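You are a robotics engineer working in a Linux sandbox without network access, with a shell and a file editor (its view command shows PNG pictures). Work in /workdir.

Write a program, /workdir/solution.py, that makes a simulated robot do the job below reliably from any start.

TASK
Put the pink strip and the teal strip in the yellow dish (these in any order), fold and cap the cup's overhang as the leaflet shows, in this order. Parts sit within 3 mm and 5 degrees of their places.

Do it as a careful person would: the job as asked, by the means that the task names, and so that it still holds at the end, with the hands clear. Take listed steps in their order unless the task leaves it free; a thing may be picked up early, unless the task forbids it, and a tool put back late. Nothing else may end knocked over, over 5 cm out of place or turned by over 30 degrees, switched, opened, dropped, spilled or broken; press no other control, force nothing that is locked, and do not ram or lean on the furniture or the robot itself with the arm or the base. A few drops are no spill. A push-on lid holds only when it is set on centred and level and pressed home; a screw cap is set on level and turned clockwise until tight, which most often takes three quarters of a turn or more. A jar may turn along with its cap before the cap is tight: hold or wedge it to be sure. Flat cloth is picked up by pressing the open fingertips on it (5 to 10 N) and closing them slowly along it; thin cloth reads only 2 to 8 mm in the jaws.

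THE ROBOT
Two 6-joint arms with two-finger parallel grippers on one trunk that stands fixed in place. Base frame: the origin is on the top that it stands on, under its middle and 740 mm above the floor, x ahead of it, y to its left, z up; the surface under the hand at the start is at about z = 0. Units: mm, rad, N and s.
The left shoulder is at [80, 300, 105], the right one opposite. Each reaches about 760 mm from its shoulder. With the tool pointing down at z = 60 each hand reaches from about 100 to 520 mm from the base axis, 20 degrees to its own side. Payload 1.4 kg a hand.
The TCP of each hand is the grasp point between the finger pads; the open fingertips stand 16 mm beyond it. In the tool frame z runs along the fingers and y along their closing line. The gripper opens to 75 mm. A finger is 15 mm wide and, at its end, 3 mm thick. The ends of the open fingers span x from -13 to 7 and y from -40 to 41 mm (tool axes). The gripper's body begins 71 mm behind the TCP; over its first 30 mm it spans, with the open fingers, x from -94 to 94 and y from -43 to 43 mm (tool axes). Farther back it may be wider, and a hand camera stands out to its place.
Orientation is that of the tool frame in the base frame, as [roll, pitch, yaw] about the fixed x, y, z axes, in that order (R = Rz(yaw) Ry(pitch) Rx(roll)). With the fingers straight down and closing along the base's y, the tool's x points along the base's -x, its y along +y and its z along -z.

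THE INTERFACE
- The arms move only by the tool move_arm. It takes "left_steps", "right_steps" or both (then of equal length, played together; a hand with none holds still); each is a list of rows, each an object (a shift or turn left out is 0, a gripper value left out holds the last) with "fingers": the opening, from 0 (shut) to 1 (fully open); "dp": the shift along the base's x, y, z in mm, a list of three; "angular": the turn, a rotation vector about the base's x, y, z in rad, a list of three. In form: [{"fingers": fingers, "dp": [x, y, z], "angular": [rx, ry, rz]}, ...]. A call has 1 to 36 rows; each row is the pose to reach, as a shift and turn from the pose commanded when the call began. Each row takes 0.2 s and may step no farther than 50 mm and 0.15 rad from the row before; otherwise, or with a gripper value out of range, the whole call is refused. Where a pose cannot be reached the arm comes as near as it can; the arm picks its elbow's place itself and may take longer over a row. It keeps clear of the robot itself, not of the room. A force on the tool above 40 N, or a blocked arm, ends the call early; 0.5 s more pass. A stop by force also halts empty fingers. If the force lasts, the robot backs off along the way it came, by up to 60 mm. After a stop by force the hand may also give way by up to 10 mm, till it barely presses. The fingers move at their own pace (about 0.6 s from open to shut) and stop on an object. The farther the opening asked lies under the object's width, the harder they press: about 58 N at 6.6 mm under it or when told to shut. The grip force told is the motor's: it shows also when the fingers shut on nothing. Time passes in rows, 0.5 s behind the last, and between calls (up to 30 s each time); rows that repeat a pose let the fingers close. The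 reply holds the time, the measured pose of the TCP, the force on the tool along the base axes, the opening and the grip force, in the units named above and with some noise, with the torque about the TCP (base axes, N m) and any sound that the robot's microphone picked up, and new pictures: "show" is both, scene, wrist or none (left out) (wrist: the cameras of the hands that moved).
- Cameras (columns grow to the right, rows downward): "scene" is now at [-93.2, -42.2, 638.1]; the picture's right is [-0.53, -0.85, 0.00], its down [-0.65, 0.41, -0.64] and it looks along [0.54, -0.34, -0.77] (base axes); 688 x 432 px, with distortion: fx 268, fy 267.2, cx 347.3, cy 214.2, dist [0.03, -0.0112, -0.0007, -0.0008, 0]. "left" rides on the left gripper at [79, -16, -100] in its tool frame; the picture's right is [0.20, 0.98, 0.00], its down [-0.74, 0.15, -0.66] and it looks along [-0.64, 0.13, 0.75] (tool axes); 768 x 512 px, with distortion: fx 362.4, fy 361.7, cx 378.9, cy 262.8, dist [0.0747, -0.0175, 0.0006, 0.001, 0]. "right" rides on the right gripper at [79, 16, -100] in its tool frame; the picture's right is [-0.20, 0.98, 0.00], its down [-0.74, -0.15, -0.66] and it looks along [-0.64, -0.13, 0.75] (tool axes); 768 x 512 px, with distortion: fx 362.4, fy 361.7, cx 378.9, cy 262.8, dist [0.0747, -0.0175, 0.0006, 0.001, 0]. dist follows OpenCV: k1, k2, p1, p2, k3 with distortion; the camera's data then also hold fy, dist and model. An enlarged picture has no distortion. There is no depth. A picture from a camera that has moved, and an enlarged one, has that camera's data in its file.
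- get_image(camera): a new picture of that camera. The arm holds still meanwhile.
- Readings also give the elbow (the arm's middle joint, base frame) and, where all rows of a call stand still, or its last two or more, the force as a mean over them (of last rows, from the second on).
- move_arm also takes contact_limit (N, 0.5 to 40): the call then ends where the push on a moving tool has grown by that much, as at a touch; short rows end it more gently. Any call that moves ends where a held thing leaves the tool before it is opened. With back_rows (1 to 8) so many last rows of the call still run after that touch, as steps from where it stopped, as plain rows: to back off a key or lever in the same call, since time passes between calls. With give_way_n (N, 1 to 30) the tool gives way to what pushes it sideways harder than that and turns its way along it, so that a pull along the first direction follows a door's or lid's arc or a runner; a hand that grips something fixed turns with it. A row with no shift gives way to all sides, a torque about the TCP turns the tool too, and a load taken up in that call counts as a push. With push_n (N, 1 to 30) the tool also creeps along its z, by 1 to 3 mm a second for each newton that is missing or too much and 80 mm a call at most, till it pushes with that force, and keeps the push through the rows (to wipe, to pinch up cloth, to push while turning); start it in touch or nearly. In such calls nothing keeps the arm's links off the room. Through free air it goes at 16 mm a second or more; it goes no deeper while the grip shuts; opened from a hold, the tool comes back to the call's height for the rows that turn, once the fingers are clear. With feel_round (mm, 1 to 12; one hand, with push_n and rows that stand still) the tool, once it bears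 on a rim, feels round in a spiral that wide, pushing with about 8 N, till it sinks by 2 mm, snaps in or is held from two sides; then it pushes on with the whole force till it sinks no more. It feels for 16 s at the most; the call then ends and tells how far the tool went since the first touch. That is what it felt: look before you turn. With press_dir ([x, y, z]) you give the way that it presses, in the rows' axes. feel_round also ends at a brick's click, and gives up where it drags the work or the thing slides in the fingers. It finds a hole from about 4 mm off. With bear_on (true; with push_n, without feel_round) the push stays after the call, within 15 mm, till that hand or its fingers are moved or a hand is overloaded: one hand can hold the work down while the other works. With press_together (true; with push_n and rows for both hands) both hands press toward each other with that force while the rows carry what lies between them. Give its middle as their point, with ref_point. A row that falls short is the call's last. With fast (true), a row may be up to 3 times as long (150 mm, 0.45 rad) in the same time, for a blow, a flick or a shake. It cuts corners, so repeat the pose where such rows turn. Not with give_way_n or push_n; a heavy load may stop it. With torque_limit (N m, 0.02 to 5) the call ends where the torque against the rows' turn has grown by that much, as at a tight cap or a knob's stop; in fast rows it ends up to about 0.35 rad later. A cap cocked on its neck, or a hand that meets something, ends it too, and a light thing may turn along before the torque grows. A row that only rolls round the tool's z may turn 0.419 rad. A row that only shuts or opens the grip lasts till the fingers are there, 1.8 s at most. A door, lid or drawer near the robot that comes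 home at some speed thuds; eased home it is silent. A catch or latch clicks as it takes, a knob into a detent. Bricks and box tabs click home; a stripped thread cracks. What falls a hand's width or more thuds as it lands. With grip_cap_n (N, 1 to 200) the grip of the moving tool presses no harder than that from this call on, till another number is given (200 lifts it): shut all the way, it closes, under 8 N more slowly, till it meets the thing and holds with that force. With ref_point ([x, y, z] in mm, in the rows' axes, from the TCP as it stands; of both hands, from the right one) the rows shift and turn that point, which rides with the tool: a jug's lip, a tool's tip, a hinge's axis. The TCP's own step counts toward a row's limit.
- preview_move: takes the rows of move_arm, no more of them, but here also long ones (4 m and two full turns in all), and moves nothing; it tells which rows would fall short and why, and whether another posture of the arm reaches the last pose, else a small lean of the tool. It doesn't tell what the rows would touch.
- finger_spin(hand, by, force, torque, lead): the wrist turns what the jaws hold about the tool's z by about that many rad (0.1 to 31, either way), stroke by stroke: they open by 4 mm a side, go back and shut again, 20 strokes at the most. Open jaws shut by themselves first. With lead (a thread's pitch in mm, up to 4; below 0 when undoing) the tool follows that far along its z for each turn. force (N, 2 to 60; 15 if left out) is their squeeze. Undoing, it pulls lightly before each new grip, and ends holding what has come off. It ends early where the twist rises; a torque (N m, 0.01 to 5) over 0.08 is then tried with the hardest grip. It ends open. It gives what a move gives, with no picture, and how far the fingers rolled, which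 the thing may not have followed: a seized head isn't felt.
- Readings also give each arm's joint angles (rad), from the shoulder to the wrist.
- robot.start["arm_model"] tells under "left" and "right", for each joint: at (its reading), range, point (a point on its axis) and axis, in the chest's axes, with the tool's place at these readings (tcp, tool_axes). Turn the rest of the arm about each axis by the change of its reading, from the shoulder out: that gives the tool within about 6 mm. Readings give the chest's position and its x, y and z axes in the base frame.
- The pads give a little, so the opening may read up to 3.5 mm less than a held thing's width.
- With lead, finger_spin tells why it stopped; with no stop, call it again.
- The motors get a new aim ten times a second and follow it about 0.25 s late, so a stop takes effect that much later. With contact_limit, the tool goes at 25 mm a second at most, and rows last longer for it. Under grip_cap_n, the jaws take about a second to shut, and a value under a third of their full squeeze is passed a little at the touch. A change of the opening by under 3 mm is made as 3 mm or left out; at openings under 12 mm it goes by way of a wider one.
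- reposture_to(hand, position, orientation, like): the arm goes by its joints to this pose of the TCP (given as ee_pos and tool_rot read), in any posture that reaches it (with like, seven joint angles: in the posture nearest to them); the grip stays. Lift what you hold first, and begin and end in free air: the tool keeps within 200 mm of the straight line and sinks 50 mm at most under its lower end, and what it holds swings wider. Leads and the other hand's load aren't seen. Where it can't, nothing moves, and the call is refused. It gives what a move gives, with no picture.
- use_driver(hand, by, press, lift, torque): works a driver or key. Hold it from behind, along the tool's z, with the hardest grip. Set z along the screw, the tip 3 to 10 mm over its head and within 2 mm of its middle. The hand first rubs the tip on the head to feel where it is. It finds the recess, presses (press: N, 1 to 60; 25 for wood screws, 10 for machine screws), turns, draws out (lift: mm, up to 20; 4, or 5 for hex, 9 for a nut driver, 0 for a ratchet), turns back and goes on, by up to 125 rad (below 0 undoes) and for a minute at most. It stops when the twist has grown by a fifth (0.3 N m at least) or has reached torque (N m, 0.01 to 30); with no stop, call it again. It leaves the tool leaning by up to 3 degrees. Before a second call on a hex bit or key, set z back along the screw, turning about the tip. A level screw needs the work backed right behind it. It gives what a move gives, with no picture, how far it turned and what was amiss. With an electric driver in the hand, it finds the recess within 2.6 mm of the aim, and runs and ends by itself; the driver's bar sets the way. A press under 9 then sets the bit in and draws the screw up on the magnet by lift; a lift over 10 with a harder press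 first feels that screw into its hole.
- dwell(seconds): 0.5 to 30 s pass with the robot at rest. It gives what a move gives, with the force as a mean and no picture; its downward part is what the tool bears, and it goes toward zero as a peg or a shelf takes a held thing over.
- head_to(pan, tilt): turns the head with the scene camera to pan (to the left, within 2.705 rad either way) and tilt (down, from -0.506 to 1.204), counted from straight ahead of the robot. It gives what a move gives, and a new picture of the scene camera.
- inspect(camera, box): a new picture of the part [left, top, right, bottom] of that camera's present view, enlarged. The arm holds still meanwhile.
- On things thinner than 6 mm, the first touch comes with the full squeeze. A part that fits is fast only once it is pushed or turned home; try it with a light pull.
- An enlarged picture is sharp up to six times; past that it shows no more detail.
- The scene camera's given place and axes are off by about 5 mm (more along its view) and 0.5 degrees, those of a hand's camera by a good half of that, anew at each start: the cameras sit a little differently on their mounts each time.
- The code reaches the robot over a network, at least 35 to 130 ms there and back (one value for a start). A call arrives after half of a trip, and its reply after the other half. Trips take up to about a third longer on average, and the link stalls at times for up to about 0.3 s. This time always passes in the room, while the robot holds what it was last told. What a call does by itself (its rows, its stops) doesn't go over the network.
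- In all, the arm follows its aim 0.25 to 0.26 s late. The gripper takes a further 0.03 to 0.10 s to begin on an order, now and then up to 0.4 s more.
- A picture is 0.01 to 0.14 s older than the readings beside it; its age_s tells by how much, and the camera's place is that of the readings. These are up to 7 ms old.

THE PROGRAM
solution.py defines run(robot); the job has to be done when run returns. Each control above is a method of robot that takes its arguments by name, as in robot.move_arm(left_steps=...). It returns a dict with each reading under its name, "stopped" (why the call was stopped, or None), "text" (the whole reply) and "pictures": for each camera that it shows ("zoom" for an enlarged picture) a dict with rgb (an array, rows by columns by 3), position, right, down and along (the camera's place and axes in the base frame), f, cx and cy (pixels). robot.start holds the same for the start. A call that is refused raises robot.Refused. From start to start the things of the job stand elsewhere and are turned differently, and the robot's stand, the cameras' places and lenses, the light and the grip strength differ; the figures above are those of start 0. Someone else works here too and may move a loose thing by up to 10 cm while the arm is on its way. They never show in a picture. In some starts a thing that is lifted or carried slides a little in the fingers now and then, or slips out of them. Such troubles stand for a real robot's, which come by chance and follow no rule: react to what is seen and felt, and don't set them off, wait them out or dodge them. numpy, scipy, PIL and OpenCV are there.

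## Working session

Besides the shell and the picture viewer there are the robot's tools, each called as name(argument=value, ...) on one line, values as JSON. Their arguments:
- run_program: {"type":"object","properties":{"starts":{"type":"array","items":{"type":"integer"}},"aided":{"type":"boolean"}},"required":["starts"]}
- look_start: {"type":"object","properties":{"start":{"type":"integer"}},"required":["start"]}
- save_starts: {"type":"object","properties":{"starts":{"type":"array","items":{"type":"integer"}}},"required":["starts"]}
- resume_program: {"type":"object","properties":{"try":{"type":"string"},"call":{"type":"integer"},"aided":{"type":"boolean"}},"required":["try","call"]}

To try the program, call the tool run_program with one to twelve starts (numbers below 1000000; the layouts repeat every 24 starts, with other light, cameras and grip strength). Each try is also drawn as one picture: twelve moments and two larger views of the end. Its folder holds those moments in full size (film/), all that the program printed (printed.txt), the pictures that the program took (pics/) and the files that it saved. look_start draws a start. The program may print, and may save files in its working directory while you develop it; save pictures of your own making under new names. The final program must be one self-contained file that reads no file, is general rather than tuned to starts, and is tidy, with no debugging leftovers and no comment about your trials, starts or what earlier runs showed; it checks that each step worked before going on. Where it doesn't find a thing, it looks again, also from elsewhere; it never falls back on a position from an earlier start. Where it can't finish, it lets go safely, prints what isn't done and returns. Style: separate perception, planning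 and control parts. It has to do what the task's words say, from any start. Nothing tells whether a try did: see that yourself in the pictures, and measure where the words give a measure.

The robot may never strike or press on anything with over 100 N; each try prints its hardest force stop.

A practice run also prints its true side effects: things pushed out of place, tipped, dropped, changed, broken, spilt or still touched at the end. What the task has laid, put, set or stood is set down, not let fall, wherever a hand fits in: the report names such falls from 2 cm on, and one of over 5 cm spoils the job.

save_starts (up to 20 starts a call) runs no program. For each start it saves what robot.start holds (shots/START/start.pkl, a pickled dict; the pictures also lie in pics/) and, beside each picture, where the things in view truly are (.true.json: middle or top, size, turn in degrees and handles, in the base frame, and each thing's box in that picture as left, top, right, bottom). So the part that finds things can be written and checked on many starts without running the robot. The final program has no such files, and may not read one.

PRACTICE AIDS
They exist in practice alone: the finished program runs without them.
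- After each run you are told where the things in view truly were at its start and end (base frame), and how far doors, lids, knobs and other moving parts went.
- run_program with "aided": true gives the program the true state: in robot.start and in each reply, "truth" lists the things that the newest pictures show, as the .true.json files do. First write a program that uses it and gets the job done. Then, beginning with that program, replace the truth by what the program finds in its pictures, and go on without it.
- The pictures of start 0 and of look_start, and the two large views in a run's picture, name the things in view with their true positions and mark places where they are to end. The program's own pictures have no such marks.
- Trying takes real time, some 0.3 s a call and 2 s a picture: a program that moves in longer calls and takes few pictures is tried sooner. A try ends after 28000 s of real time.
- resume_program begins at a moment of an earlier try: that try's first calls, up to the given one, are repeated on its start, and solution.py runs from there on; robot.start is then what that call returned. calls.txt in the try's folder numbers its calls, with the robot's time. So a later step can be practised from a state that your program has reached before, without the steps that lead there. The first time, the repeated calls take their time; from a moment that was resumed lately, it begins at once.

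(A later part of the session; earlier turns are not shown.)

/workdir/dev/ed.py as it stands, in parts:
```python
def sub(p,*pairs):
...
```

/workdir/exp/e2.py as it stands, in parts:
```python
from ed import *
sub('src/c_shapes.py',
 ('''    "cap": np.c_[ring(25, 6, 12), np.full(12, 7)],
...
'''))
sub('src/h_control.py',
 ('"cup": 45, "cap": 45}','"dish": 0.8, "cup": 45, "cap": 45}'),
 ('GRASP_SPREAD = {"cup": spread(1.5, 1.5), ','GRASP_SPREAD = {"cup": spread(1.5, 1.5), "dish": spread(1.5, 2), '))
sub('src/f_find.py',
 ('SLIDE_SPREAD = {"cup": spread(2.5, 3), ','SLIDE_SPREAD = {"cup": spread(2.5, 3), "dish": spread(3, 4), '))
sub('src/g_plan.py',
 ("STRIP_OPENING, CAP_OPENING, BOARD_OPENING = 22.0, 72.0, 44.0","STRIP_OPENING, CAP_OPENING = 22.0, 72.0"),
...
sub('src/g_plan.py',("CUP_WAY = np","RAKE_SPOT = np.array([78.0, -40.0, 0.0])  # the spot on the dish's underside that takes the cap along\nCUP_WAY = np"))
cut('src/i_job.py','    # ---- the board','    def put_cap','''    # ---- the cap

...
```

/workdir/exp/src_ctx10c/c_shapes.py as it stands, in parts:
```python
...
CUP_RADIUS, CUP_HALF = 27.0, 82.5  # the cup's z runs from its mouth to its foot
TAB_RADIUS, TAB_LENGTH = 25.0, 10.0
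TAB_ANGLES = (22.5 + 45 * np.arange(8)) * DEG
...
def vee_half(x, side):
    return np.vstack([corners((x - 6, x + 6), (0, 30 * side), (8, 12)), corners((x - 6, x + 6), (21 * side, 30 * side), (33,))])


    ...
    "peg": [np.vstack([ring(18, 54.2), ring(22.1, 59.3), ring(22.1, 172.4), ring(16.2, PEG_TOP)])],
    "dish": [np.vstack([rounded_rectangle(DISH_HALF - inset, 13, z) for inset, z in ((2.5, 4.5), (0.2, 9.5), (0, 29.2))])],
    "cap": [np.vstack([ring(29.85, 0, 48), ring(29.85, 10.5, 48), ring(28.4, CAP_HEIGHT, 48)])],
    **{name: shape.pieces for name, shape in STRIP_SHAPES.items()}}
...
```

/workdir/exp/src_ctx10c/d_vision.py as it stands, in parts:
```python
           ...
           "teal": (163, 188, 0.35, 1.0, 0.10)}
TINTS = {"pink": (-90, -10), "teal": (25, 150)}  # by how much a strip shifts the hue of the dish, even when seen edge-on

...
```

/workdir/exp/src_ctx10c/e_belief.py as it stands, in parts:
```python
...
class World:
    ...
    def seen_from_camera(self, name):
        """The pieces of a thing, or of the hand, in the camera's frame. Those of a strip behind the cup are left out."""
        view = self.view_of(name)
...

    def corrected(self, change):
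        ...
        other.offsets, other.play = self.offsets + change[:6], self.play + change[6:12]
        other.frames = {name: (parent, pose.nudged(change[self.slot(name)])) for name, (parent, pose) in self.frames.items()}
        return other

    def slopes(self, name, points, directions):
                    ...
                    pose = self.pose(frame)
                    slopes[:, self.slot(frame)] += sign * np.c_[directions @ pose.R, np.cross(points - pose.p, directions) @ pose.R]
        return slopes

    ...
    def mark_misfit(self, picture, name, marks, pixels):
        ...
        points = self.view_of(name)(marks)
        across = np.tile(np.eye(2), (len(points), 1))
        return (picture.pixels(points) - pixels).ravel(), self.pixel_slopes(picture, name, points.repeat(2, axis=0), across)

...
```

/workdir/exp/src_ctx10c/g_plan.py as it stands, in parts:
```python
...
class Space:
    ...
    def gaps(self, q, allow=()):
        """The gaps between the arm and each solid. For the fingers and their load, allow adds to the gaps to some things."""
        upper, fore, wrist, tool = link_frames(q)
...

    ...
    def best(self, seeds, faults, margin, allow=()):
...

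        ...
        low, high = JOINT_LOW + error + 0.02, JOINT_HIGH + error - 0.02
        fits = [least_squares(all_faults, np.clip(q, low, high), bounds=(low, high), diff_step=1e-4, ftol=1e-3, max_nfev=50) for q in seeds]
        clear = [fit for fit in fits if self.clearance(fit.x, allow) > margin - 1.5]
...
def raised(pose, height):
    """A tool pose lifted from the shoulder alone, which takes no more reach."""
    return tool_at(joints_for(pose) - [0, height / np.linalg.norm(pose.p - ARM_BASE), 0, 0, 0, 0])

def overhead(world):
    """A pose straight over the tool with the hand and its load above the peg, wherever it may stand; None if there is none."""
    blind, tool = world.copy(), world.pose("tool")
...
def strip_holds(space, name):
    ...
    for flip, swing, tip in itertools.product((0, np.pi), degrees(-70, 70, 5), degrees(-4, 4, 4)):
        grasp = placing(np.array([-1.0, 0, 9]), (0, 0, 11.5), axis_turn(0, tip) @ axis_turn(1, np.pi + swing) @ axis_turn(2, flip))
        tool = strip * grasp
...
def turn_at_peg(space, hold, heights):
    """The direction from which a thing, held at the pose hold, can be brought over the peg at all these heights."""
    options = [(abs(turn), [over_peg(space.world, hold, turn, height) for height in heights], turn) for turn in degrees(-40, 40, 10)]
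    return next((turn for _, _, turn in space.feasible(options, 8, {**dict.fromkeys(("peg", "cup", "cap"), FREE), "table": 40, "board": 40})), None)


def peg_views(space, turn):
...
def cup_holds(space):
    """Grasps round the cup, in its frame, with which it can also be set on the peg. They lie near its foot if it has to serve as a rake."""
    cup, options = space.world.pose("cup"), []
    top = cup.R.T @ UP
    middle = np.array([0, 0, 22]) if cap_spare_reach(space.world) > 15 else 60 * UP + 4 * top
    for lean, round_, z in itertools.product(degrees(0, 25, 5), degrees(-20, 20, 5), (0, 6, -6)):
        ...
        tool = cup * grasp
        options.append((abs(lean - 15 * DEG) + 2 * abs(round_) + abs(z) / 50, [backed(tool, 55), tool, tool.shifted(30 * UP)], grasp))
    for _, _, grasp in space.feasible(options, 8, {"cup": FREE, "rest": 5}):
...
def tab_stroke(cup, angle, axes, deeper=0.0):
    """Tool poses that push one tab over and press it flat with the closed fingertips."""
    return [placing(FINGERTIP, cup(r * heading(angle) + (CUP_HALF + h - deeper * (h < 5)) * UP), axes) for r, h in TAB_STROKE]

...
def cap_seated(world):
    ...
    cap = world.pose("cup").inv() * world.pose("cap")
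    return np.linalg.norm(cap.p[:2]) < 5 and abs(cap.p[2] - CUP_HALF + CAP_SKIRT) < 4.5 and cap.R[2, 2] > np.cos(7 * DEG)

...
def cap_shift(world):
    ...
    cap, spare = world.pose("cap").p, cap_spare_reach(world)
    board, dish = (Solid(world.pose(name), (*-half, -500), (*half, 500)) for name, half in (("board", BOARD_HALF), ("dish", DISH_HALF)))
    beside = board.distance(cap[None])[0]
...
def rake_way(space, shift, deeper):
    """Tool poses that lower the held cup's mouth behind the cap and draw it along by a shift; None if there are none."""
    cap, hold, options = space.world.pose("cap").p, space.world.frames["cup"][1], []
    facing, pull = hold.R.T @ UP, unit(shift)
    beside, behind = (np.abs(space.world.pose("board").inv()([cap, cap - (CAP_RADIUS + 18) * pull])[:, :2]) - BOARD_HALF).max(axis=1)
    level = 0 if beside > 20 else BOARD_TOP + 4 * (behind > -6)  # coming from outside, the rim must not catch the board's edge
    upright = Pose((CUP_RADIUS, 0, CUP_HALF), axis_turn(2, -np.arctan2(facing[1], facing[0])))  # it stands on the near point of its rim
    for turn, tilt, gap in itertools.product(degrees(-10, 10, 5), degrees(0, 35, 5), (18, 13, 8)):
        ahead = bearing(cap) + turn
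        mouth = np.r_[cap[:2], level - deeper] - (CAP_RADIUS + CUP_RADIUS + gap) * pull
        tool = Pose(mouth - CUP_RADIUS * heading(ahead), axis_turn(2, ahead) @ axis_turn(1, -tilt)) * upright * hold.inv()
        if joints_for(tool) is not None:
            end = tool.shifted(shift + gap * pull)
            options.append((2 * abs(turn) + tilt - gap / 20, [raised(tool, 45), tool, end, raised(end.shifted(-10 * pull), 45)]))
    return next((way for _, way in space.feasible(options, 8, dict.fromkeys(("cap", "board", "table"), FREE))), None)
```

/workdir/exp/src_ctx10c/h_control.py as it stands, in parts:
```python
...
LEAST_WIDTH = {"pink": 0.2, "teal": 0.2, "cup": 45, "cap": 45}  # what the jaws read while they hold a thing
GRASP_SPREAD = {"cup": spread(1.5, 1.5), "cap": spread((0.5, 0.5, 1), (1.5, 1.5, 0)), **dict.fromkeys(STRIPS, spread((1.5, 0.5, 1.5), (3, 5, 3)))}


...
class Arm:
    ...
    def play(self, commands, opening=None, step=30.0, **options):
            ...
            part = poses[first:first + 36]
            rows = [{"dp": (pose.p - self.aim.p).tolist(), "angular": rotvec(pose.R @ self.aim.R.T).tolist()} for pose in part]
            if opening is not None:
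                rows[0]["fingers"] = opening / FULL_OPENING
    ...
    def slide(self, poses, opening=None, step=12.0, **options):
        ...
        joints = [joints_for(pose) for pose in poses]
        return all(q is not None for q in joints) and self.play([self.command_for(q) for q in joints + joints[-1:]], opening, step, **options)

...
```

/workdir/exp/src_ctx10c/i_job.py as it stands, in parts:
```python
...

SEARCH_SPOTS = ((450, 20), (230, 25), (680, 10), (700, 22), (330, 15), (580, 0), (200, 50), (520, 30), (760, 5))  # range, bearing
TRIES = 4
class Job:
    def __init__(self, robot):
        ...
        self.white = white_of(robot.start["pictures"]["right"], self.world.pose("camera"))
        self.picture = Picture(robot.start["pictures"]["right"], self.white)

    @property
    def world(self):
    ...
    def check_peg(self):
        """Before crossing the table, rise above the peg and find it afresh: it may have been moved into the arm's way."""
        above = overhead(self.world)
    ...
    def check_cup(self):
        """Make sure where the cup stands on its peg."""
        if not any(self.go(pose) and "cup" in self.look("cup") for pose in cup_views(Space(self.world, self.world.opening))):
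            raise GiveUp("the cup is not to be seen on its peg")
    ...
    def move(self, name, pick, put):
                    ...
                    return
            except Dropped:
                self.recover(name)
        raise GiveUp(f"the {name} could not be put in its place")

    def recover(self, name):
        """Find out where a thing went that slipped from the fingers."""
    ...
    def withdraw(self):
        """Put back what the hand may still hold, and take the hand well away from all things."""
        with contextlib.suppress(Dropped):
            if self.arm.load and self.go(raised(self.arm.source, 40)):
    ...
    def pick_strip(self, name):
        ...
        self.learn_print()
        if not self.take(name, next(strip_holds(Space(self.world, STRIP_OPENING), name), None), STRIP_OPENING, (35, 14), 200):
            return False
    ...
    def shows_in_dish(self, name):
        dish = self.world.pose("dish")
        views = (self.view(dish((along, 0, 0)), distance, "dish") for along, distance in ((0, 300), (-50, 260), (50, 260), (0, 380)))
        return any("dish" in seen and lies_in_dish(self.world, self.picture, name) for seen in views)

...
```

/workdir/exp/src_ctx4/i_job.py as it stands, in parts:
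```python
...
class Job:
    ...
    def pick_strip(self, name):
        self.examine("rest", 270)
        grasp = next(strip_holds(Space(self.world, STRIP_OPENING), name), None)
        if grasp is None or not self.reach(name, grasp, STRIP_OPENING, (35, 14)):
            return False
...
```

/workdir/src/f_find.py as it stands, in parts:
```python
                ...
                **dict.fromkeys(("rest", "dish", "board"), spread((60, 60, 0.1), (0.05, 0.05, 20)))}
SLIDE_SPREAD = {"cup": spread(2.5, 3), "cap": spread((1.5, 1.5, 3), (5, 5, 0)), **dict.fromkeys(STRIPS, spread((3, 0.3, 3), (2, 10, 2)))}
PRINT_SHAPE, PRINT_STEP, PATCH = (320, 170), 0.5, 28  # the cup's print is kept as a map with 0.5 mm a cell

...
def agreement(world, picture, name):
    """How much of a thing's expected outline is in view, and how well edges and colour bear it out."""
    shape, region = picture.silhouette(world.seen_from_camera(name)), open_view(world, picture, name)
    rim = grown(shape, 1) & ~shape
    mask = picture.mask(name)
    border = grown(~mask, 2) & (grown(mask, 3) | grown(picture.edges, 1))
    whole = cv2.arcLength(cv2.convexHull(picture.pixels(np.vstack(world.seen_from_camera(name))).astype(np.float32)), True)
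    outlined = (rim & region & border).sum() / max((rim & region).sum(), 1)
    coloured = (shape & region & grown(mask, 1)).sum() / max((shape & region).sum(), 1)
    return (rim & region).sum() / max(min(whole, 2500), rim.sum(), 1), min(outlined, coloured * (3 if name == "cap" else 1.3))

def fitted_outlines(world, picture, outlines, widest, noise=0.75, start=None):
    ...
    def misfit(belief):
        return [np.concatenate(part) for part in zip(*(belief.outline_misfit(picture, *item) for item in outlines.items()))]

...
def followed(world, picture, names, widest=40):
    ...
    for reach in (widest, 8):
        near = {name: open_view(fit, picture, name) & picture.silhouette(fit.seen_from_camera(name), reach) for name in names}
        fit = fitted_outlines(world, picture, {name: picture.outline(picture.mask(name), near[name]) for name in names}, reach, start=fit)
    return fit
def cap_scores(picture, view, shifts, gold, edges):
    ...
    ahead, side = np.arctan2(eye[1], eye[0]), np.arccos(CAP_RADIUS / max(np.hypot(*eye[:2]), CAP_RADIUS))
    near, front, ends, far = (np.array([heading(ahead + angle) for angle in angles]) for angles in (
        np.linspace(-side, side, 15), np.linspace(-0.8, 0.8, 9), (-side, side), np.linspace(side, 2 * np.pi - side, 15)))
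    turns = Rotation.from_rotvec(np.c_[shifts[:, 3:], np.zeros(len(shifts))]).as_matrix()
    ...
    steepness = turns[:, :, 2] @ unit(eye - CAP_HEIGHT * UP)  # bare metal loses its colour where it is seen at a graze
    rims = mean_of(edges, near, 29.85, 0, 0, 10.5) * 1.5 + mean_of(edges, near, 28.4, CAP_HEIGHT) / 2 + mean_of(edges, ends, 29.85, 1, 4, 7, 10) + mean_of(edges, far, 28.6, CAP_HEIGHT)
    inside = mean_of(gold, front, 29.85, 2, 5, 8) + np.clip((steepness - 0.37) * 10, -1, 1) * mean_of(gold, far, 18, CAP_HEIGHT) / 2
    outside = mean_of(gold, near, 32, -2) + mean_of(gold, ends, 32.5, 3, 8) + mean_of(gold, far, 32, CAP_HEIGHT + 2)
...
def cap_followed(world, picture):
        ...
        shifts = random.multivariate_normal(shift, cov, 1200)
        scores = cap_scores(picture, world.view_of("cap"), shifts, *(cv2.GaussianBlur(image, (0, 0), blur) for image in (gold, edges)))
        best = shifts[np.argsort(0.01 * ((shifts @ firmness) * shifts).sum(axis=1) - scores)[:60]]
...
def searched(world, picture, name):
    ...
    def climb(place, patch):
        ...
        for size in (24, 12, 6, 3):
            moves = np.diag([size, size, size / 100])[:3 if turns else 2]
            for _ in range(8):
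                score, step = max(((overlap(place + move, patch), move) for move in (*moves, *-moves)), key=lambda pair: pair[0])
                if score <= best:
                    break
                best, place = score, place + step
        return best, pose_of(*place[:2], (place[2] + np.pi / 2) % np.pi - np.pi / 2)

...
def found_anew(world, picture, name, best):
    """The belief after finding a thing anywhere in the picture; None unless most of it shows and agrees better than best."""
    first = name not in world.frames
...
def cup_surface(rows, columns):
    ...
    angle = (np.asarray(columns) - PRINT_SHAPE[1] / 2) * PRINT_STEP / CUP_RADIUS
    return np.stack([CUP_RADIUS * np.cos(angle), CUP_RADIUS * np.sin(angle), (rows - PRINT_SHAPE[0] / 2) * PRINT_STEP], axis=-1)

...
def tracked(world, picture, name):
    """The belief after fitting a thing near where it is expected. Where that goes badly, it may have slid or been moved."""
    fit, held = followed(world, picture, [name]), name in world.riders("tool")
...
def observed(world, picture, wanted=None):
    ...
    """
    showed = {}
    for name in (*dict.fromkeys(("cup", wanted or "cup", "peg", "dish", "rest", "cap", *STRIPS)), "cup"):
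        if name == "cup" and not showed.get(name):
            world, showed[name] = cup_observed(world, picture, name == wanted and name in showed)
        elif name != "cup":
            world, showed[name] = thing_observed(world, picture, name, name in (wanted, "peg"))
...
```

```bash
cd /workdir && export PYTHONPATH=$PYTHONPATH:dev && cat > exp/tidy1.py <<'E'
from ed import *
sub('src/c_shapes.py',
('TAB_RADIUS, TAB_LENGTH = 25.0, 10.0','TAB_LENGTH = 10.0'),
('''    return np.vstack([corners((x - 6, x + 6), (0, 30 * side), (8, 12)), corners((x - 6, x + 6), (21 * side, 30 * side), (33,))])''',
'''    """One side of a V-shaped block of the rest."""
    faces = (x - 6, x + 6)
    return np.vstack([corners(faces, (0, 30 * side), (8, 12)), corners(faces, (21 * side, 30 * side), (33,))])'''),
('''    "dish": [np.vstack([rounded_rectangle(DISH_HALF - inset, 13, z) for inset, z in ((2.5, 4.5), (0.2, 9.5), (0, 29.2))])],''',
'''    "dish": [np.vstack([rounded_rectangle(DISH_HALF - inset, 13, z)
                        for inset, z in ((2.5, 4.5), (0.2, 9.5), (0, 29.2))])],'''))
sub('src/d_vision.py',
('''TINTS = {"pink": (-90, -10), "teal": (25, 150)}  # by how much a strip shifts the hue of the dish, even when seen edge-on''',
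'''# By how much a strip shifts the hue of the dish, even when it is seen edge-on.
TINTS = {"pink": (-90, -10), "teal": (25, 150)}'''))
sub('src/e_belief.py',
('''"""The pieces of a thing, or of the hand, in the camera's frame. Those of a strip behind the cup are left out."""''',
 '''"""The pieces of a thing, or of the hand, in the camera's frame, but for those of a strip behind the cup."""'''),
('''        other.frames = {name: (parent, pose.nudged(change[self.slot(name)])) for name, (parent, pose) in self.frames.items()}''',
'''        for name, (parent, pose) in self.frames.items():
            other.frames[name] = parent, pose.nudged(change[self.slot(name)])'''),
('''                    slopes[:, self.slot(frame)] += sign * np.c_[directions @ pose.R, np.cross(points - pose.p, directions) @ pose.R]''',
'''                    moments = np.cross(points - pose.p, directions)
                    slopes[:, self.slot(frame)] += sign * np.c_[directions @ pose.R, moments @ pose.R]'''),
('''        across = np.tile(np.eye(2), (len(points), 1))
        return (picture.pixels(points) - pixels).ravel(), self.pixel_slopes(picture, name, points.repeat(2, axis=0), across)''',
'''        slopes = self.pixel_slopes(picture, name, points.repeat(2, axis=0), np.tile(np.eye(2), (len(points), 1)))
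        return (picture.pixels(points) - pixels).ravel(), slopes'''))
sub('src/f_find.py',
('''SLIDE_SPREAD = {"cup": spread(2.5, 3), "cap": spread((1.5, 1.5, 3), (5, 5, 0)), **dict''','''SLIDE_SPREAD = {"cup": spread(2.5, 3), "cap": spread((1.5, 1.5, 3), (5, 5, 0)),
                **dict'''),
('''    shape, region = picture.silhouette(world.seen_from_camera(name)), open_view(world, picture, name)
    rim = grown(shape, 1) & ~shape
    mask = picture.mask(name)
    border = grown(~mask, 2) & (grown(mask, 3) | grown(picture.edges, 1))
    whole = cv2.arcLength(cv2.convexHull(picture.pixels(np.vstack(world.seen_from_camera(name))).astype(np.float32)), True)
    outlined = (rim & region & border).sum() / max((rim & region).sum(), 1)
    coloured = (shape & region & grown(mask, 1)).sum() / max((shape & region).sum(), 1)
    return (rim & region).sum() / max(min(whole, 2500), rim.sum(), 1), min(outlined, coloured * (3 if name == "cap" else 1.3))''',
'''    pieces, region, mask = world.seen_from_camera(name), open_view(world, picture, name), picture.mask(name)
    shape = picture.silhouette(pieces)
    rim = grown(shape, 1) & ~shape
    border = grown(~mask, 2) & (grown(mask, 3) | grown(picture.edges, 1))
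    whole = cv2.arcLength(cv2.convexHull(picture.pixels(np.vstack(pieces)).astype(np.float32)), True)
    shown = (rim & region).sum() / max(min(whole, 2500), rim.sum(), 1)
    outlined = (rim & region & border).sum() / max((rim & region).sum(), 1)
    coloured = (shape & region & grown(mask, 1)).sum() / max((shape & region).sum(), 1)
    return shown, min(outlined, coloured * (3 if name == "cap" else 1.3))'''),
('''        return [np.concatenate(part) for part in zip(*(belief.outline_misfit(picture, *item) for item in outlines.items()))]''',
'''        misfits = [belief.outline_misfit(picture, name, pixels) for name, pixels in outlines.items()]
        return [np.concatenate(part) for part in zip(*misfits)]'''),
('''        near = {name: open_view(fit, picture, name) & picture.silhouette(fit.seen_from_camera(name), reach) for name in names}
        fit = fitted_outlines(world, picture, {name: picture.outline(picture.mask(name), near[name]) for name in names}, reach, start=fit)''',
'''        outlines = {}
        for name in names:
            near = open_view(fit, picture, name) & picture.silhouette(fit.seen_from_camera(name), reach)
            outlines[name] = picture.outline(picture.mask(name), near)
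        fit = fitted_outlines(world, picture, outlines, reach, start=fit)'''),
('''    near, front, ends, far = (np.array([heading(ahead + angle) for angle in angles]) for angles in (
        np.linspace(-side, side, 15), np.linspace(-0.8, 0.8, 9), (-side, side), np.linspace(side, 2 * np.pi - side, 15)))''',
'''    arcs = (-side, side, 15), (-0.8, 0.8, 9), (-side, side, 2), (side, 2 * np.pi - side, 15)
    near, front, ends, far = (np.array([heading(ahead + angle) for angle in np.linspace(*arc)]) for arc in arcs)'''),
('''    rims = mean_of(edges, near, 29.85, 0, 0, 10.5) * 1.5 + mean_of(edges, near, 28.4, CAP_HEIGHT) / 2 + mean_of(edges, ends, 29.85, 1, 4, 7, 10) + mean_of(edges, far, 28.6, CAP_HEIGHT)
    inside = mean_of(gold, front, 29.85, 2, 5, 8) + np.clip((steepness - 0.37) * 10, -1, 1) * mean_of(gold, far, 18, CAP_HEIGHT) / 2''',
'''    rims = (mean_of(edges, near, 29.85, 0, 0, 10.5) * 1.5 + mean_of(edges, near, 28.4, CAP_HEIGHT) / 2
            + mean_of(edges, ends, 29.85, 1, 4, 7, 10) + mean_of(edges, far, 28.6, CAP_HEIGHT))
    inside = (mean_of(gold, front, 29.85, 2, 5, 8)
              + np.clip((steepness - 0.37) * 10, -1, 1) * mean_of(gold, far, 18, CAP_HEIGHT) / 2)'''),
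('''        scores = cap_scores(picture, world.view_of("cap"), shifts, *(cv2.GaussianBlur(image, (0, 0), blur) for image in (gold, edges)))''',
'''        blurred = [cv2.GaussianBlur(image, (0, 0), blur) for image in (gold, edges)]
        scores = cap_scores(picture, world.view_of("cap"), shifts, *blurred)'''),
('''            moves = np.diag([size, size, size / 100])[:3 if turns else 2]
            for _ in range(8):
                score, step = max(((overlap(place + move, patch), move) for move in (*moves, *-moves)), key=lambda pair: pair[0])
                if score <= best:
                    break
                best, place = score, place + step''',
'''            moves = np.diag([size, size, size / 100])[:3 if turns else 2]
            for _ in range(8):
                neighbours = place + np.vstack([moves, -moves])
                scores = [overlap(neighbour, patch) for neighbour in neighbours]
                if max(scores) <= best:
                    break
                best, place = max(scores), neighbours[np.argmax(scores)]'''),
('''"""The belief after finding a thing anywhere in the picture; None unless most of it shows and agrees better than best."""''',
 '''"""The belief after finding a thing anywhere in the picture; None unless it shows and agrees better than best."""'''),
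('''    return np.stack([CUP_RADIUS * np.cos(angle), CUP_RADIUS * np.sin(angle), (rows - PRINT_SHAPE[0] / 2) * PRINT_STEP], axis=-1)''',
'''    along = (rows - PRINT_SHAPE[0] / 2) * PRINT_STEP
    return np.stack([CUP_RADIUS * np.cos(angle), CUP_RADIUS * np.sin(angle), along], axis=-1)'''),
('''"""The belief after fitting a thing near where it is expected. Where that goes badly, it may have slid or been moved."""''',
 '''"""The belief after fitting a thing near where it is expected. If that goes badly, it may have slid or moved."""'''),
('''    showed = {}
    for name in (*dict.fromkeys(("cup", wanted or "cup", "peg", "dish", "rest", "cap", *STRIPS)), "cup"):
        if name == "cup" and not showed.get(name):
            world, showed[name] = cup_observed(world, picture, name == wanted and name in showed)
        elif name != "cup":
            world, showed[name] = thing_observed(world, picture, name, name in (wanted, "peg"))
''','''    showed = {}
    world, showed["cup"] = cup_observed(world, picture, False)
    for name in (wanted, "peg", "dish", "rest", "cap", *STRIPS):
        if name is not None and name not in showed:
            world, showed[name] = thing_observed(world, picture, name, name in (wanted, "peg"))
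    if not showed["cup"]:
        world, showed["cup"] = cup_observed(world, picture, wanted == "cup")
'''))
sub('src/g_plan.py',
('''"""The gaps between the arm and each solid. For the fingers and their load, allow adds to the gaps to some things."""''',
 '''"""The gaps between the arm and each solid. To those of the fingers and their load, allow adds by name."""'''),
('''        fits = [least_squares(all_faults, np.clip(q, low, high), bounds=(low, high), diff_step=1e-4, ftol=1e-3, max_nfev=50) for q in seeds]''',
'''        fits = [least_squares(all_faults, q, bounds=(low, high), diff_step=1e-4, ftol=1e-3, max_nfev=50)
                for q in np.clip(seeds, low, high)]'''),
('''    return tool_at(joints_for(pose) - [0, height / np.linalg.norm(pose.p - ARM_BASE), 0, 0, 0, 0])''',
'''    swing = axis_turn(2, bearing(pose(-HAND)))
    shoulder = Pose(ARM_BASE + swing @ SHOULDER, swing)
    return shoulder.nudged([0, 0, 0, 0, -height / np.linalg.norm(pose.p - ARM_BASE), 0]) * shoulder.inv() * pose'''),
('''"""A pose straight over the tool with the hand and its load above the peg, wherever it may stand; None if there is none."""''',
 '''"""A pose straight over the tool with the hand and its load higher than the peg; None if there is none."""'''),
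('''        grasp = placing(np.array([-1.0, 0, 9]), (0, 0, 11.5), axis_turn(0, tip) @ axis_turn(1, np.pi + swing) @ axis_turn(2, flip))''',
'''        axes = axis_turn(0, tip) @ axis_turn(1, np.pi + swing) @ axis_turn(2, flip)
        grasp = placing(np.array([-1.0, 0, 9]), (0, 0, 11.5), axes)'''),
('''    options = [(abs(turn), [over_peg(space.world, hold, turn, height) for height in heights], turn) for turn in degrees(-40, 40, 10)]
    return next((turn for _, _, turn in space.feasible(options, 8, {**dict.fromkeys(("peg", "cup", "cap"), FREE), "table": 40, "board": 40})), None)''',
'''    options = [(abs(turn), [over_peg(space.world, hold, turn, height) for height in heights], turn)
               for turn in degrees(-40, 40, 10)]
    allow = {"peg": FREE, "cup": FREE, "cap": FREE, "table": 40, "board": 40}
    return next((turn for _, _, turn in space.feasible(options, 8, allow)), None)'''),
('''"""Grasps round the cup, in its frame, with which it can also be set on the peg. They lie near its foot if it has to serve as a rake."""''',
 '''"""Grasps round the cup, in its frame, with which it can also be set on the peg.

    They lie near its foot if it has to draw the cap nearer.
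    """'''),
('''        options.append((abs(lean - 15 * DEG) + 2 * abs(round_) + abs(z) / 50, [backed(tool, 55), tool, tool.shifted(30 * UP)], grasp))''',
'''        cost = abs(lean - 15 * DEG) + 2 * abs(round_) + abs(z) / 50
        options.append((cost, [backed(tool, 55), tool, tool.shifted(30 * UP)], grasp))'''),
('round_','around'),
('''    return [placing(FINGERTIP, cup(r * heading(angle) + (CUP_HALF + h - deeper * (h < 5)) * UP), axes) for r, h in TAB_STROKE]''',
'''    points = [out * heading(angle) + (CUP_HALF + height - deeper * (height < 5)) * UP for out, height in TAB_STROKE]
    return [placing(FINGERTIP, point, axes) for point in cup(points)]'''),
('''    return np.linalg.norm(cap.p[:2]) < 5 and abs(cap.p[2] - CUP_HALF + CAP_SKIRT) < 4.5 and cap.R[2, 2] > np.cos(7 * DEG)''',
'''    off_centre, too_high = np.linalg.norm(cap.p[:2]), cap.p[2] - (CUP_HALF - CAP_SKIRT)
    return off_centre < 5 and abs(too_high) < 4.5 and cap.R[2, 2] > np.cos(7 * DEG)'''),
('''    board, dish = (Solid(world.pose(name), (*-half, -500), (*half, 500)) for name, half in (("board", BOARD_HALF), ("dish", DISH_HALF)))''',
'''    board = Solid(world.pose("board"), (*-BOARD_HALF, -500), (*BOARD_HALF, 500))
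    dish = Solid(world.pose("dish"), (*-DISH_HALF, -500), (*DISH_HALF, 500))'''),
('''"""Tool poses that lower the held cup's mouth behind the cap and draw it along by a shift; None if there are none."""''',
 '''"""Tool poses that lower the held cup's mouth behind the cap and draw it along by a shift, or None."""'''),
('''    beside, behind = (np.abs(space.world.pose("board").inv()([cap, cap - (CAP_RADIUS + 18) * pull])[:, :2]) - BOARD_HALF).max(axis=1)
    level = 0 if beside > 20 else BOARD_TOP + 4 * (behind > -6)  # coming from outside, the rim must not catch the board's edge
    upright = Pose((CUP_RADIUS, 0, CUP_HALF), axis_turn(2, -np.arctan2(facing[1], facing[0])))  # it stands on the near point of its rim
''','''    on_board = space.world.pose("board").inv()([cap, cap - (CAP_RADIUS + 18) * pull])
    beside, behind = (np.abs(on_board[:, :2]) - BOARD_HALF).max(axis=1)
    # Coming from outside the board, the rim must not catch its edge.
    level = 0 if beside > 20 else BOARD_TOP + 4 * (behind > -6)
    # The cup stands, and tilts, on the near point of its rim.
    upright = Pose((CUP_RADIUS, 0, CUP_HALF), axis_turn(2, -np.arctan2(facing[1], facing[0])))
'''),
('''        tool = Pose(mouth - CUP_RADIUS * heading(ahead), axis_turn(2, ahead) @ axis_turn(1, -tilt)) * upright * hold.inv()''',
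'''        rim = Pose(mouth - CUP_RADIUS * heading(ahead), axis_turn(2, ahead) @ axis_turn(1, -tilt))
        tool = rim * upright * hold.inv()'''),
('''            options.append((2 * abs(turn) + tilt - gap / 20, [raised(tool, 45), tool, end, raised(end.shifted(-10 * pull), 45)]))''',
'''            way = [raised(tool, 45), tool, end, raised(end.shifted(-10 * pull), 45)]
            options.append((2 * abs(turn) + tilt - gap / 20, way))'''))
sub('src/h_control.py',
('''"cap": spread((0.5, 0.5, 1), (1.5, 1.5, 0)), **dict''','''"cap": spread((0.5, 0.5, 1), (1.5, 1.5, 0)),
                **dict'''),
('''            rows = [{"dp": (pose.p - self.aim.p).tolist(), "angular": rotvec(pose.R @ self.aim.R.T).tolist()} for pose in part]''',
'''            rows = [{"dp": (pose.p - self.aim.p).tolist(), "angular": rotvec(pose.R @ self.aim.R.T).tolist()}
                    for pose in part]'''),
('''        return all(q is not None for q in joints) and self.play([self.command_for(q) for q in joints + joints[-1:]], opening, step, **options)''',
'''        if any(q is None for q in joints):
            return False
        return self.play([self.command_for(q) for q in joints + joints[-1:]], opening, step, **options)'''))
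sub('src/i_job.py',
('''SEARCH_SPOTS = ((450, 20), (230, 25), (680, 10), (700, 22), (330, 15), (580, 0), (200, 50), (520, 30), (760, 5))  # range, bearing''',
'''# Spots of the table to look at: range and bearing (degrees) from the arm's base.
SEARCH_SPOTS = ((450, 20), (230, 25), (680, 10), (700, 22), (330, 15), (580, 0), (200, 50), (520, 30), (760, 5))'''),
('''"""Before crossing the table, rise above the peg and find it afresh: it may have been moved into the arm's way."""''',
 '''"""Before crossing the table, rise above the peg and find it afresh: it may have been moved into the way."""'''),
('''        if not any(self.go(pose) and "cup" in self.look("cup") for pose in cup_views(Space(self.world, self.world.opening))):''',
'''        views = cup_views(Space(self.world, self.world.opening))
        if not any(self.go(pose) and "cup" in self.look("cup") for pose in views):'''),
('''        if not self.take(name, next(strip_holds(Space(self.world, STRIP_OPENING), name), None), STRIP_OPENING, (35, 14), 200):''',
'''        grasp = next(strip_holds(Space(self.world, STRIP_OPENING), name), None)
        if not self.take(name, grasp, STRIP_OPENING, (35, 14), 200):'''),
('''        dish = self.world.pose("dish")
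        views = (self.view(dish((along, 0, 0)), distance, "dish") for along, distance in ((0, 300), (-50, 260), (50, 260), (0, 380)))
        return any("dish" in seen and lies_in_dish(self.world, self.picture, name) for seen in views)''',
'''        for along, distance in ((0, 300), (-50, 260), (50, 260), (0, 380)):
            seen = self.view(self.world.pose("dish")((along, 0, 0)), distance, "dish")
            if "dish" in seen and lies_in_dish(self.world, self.picture, name):
                return True
        return False'''),
('''        self.picture = Picture(robot.start["pictures"]["right"], self.white)
''','''        self.picture = Picture(robot.start["pictures"]["right"], self.white)
        self.seen, self.missed = set(), set()  # what the last picture showed, and what it should have shown
'''),
('contextlib.suppress(Dropped)','contextlib.suppress(Dropped, self.arm.robot.Refused)'))
E
python exp/tidy1.py && ./build.sh && awk 'length>120 {print FILENAME":"FNR": "$0}' src/*.py; python - <<'E'
import solution as S, numpy as np
r=np.random.default_rng(0)
for _ in range(3):
    q=np.array([0.3,0.8,1.0,0.5,1.4,0.3])+r.normal(size=6)*0.2; p=S.tool_at(q)
    a=S.raised(p,45); b=S.tool_at(S.joints_for(p)-[0,45/np.linalg.norm(p.p-S.ARM_BASE),0,0,0,0]); print(a.gap(b))
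E
```

```text
(np.float64(5.859285502108464e-14), np.float64(4.688670042006966e-17))
(np.float64(1.4210854715202004e-13), np.float64(1.7658517755538048e-16))
(np.float64(4.687428401686771e-13), np.float64(2.0361394807997113e-16))
```

```bash
cd /workdir && export PYTHONPATH=$PYTHONPATH:dev && python - <<'E'
from ed import *
sub('src/i_job.py',
('''            except Dropped:
                self.recover(name)
''','''            except Dropped:
                self.recover(name)
                if name in STRIPS and self.shows_in_dish(name):
                    return
'''))
E
./build.sh && rm -rf exp/src_ctx11a && cp -r src exp/src_ctx11a && md5sum solution.py && wc -l solution.py && python - <<'E'
import numpy as np
r=np.random.default_rng(5)
print([int(24*r.integers(10,40000)+k) for k in r.permutation(24)])
E
```

```text
eb6c05d40ddc63a0c7de1342c5d27998  solution.py
1858 solution.py
[861810, 765839, 810491, 111315, 376857, 602982, 473407, 639305, 649681, 636499, 58596, 920758, 533488, 867386, 260764, 347228, 844503, 179626, 61861, 359088, 652085, 117573, 835310, 327560]
```

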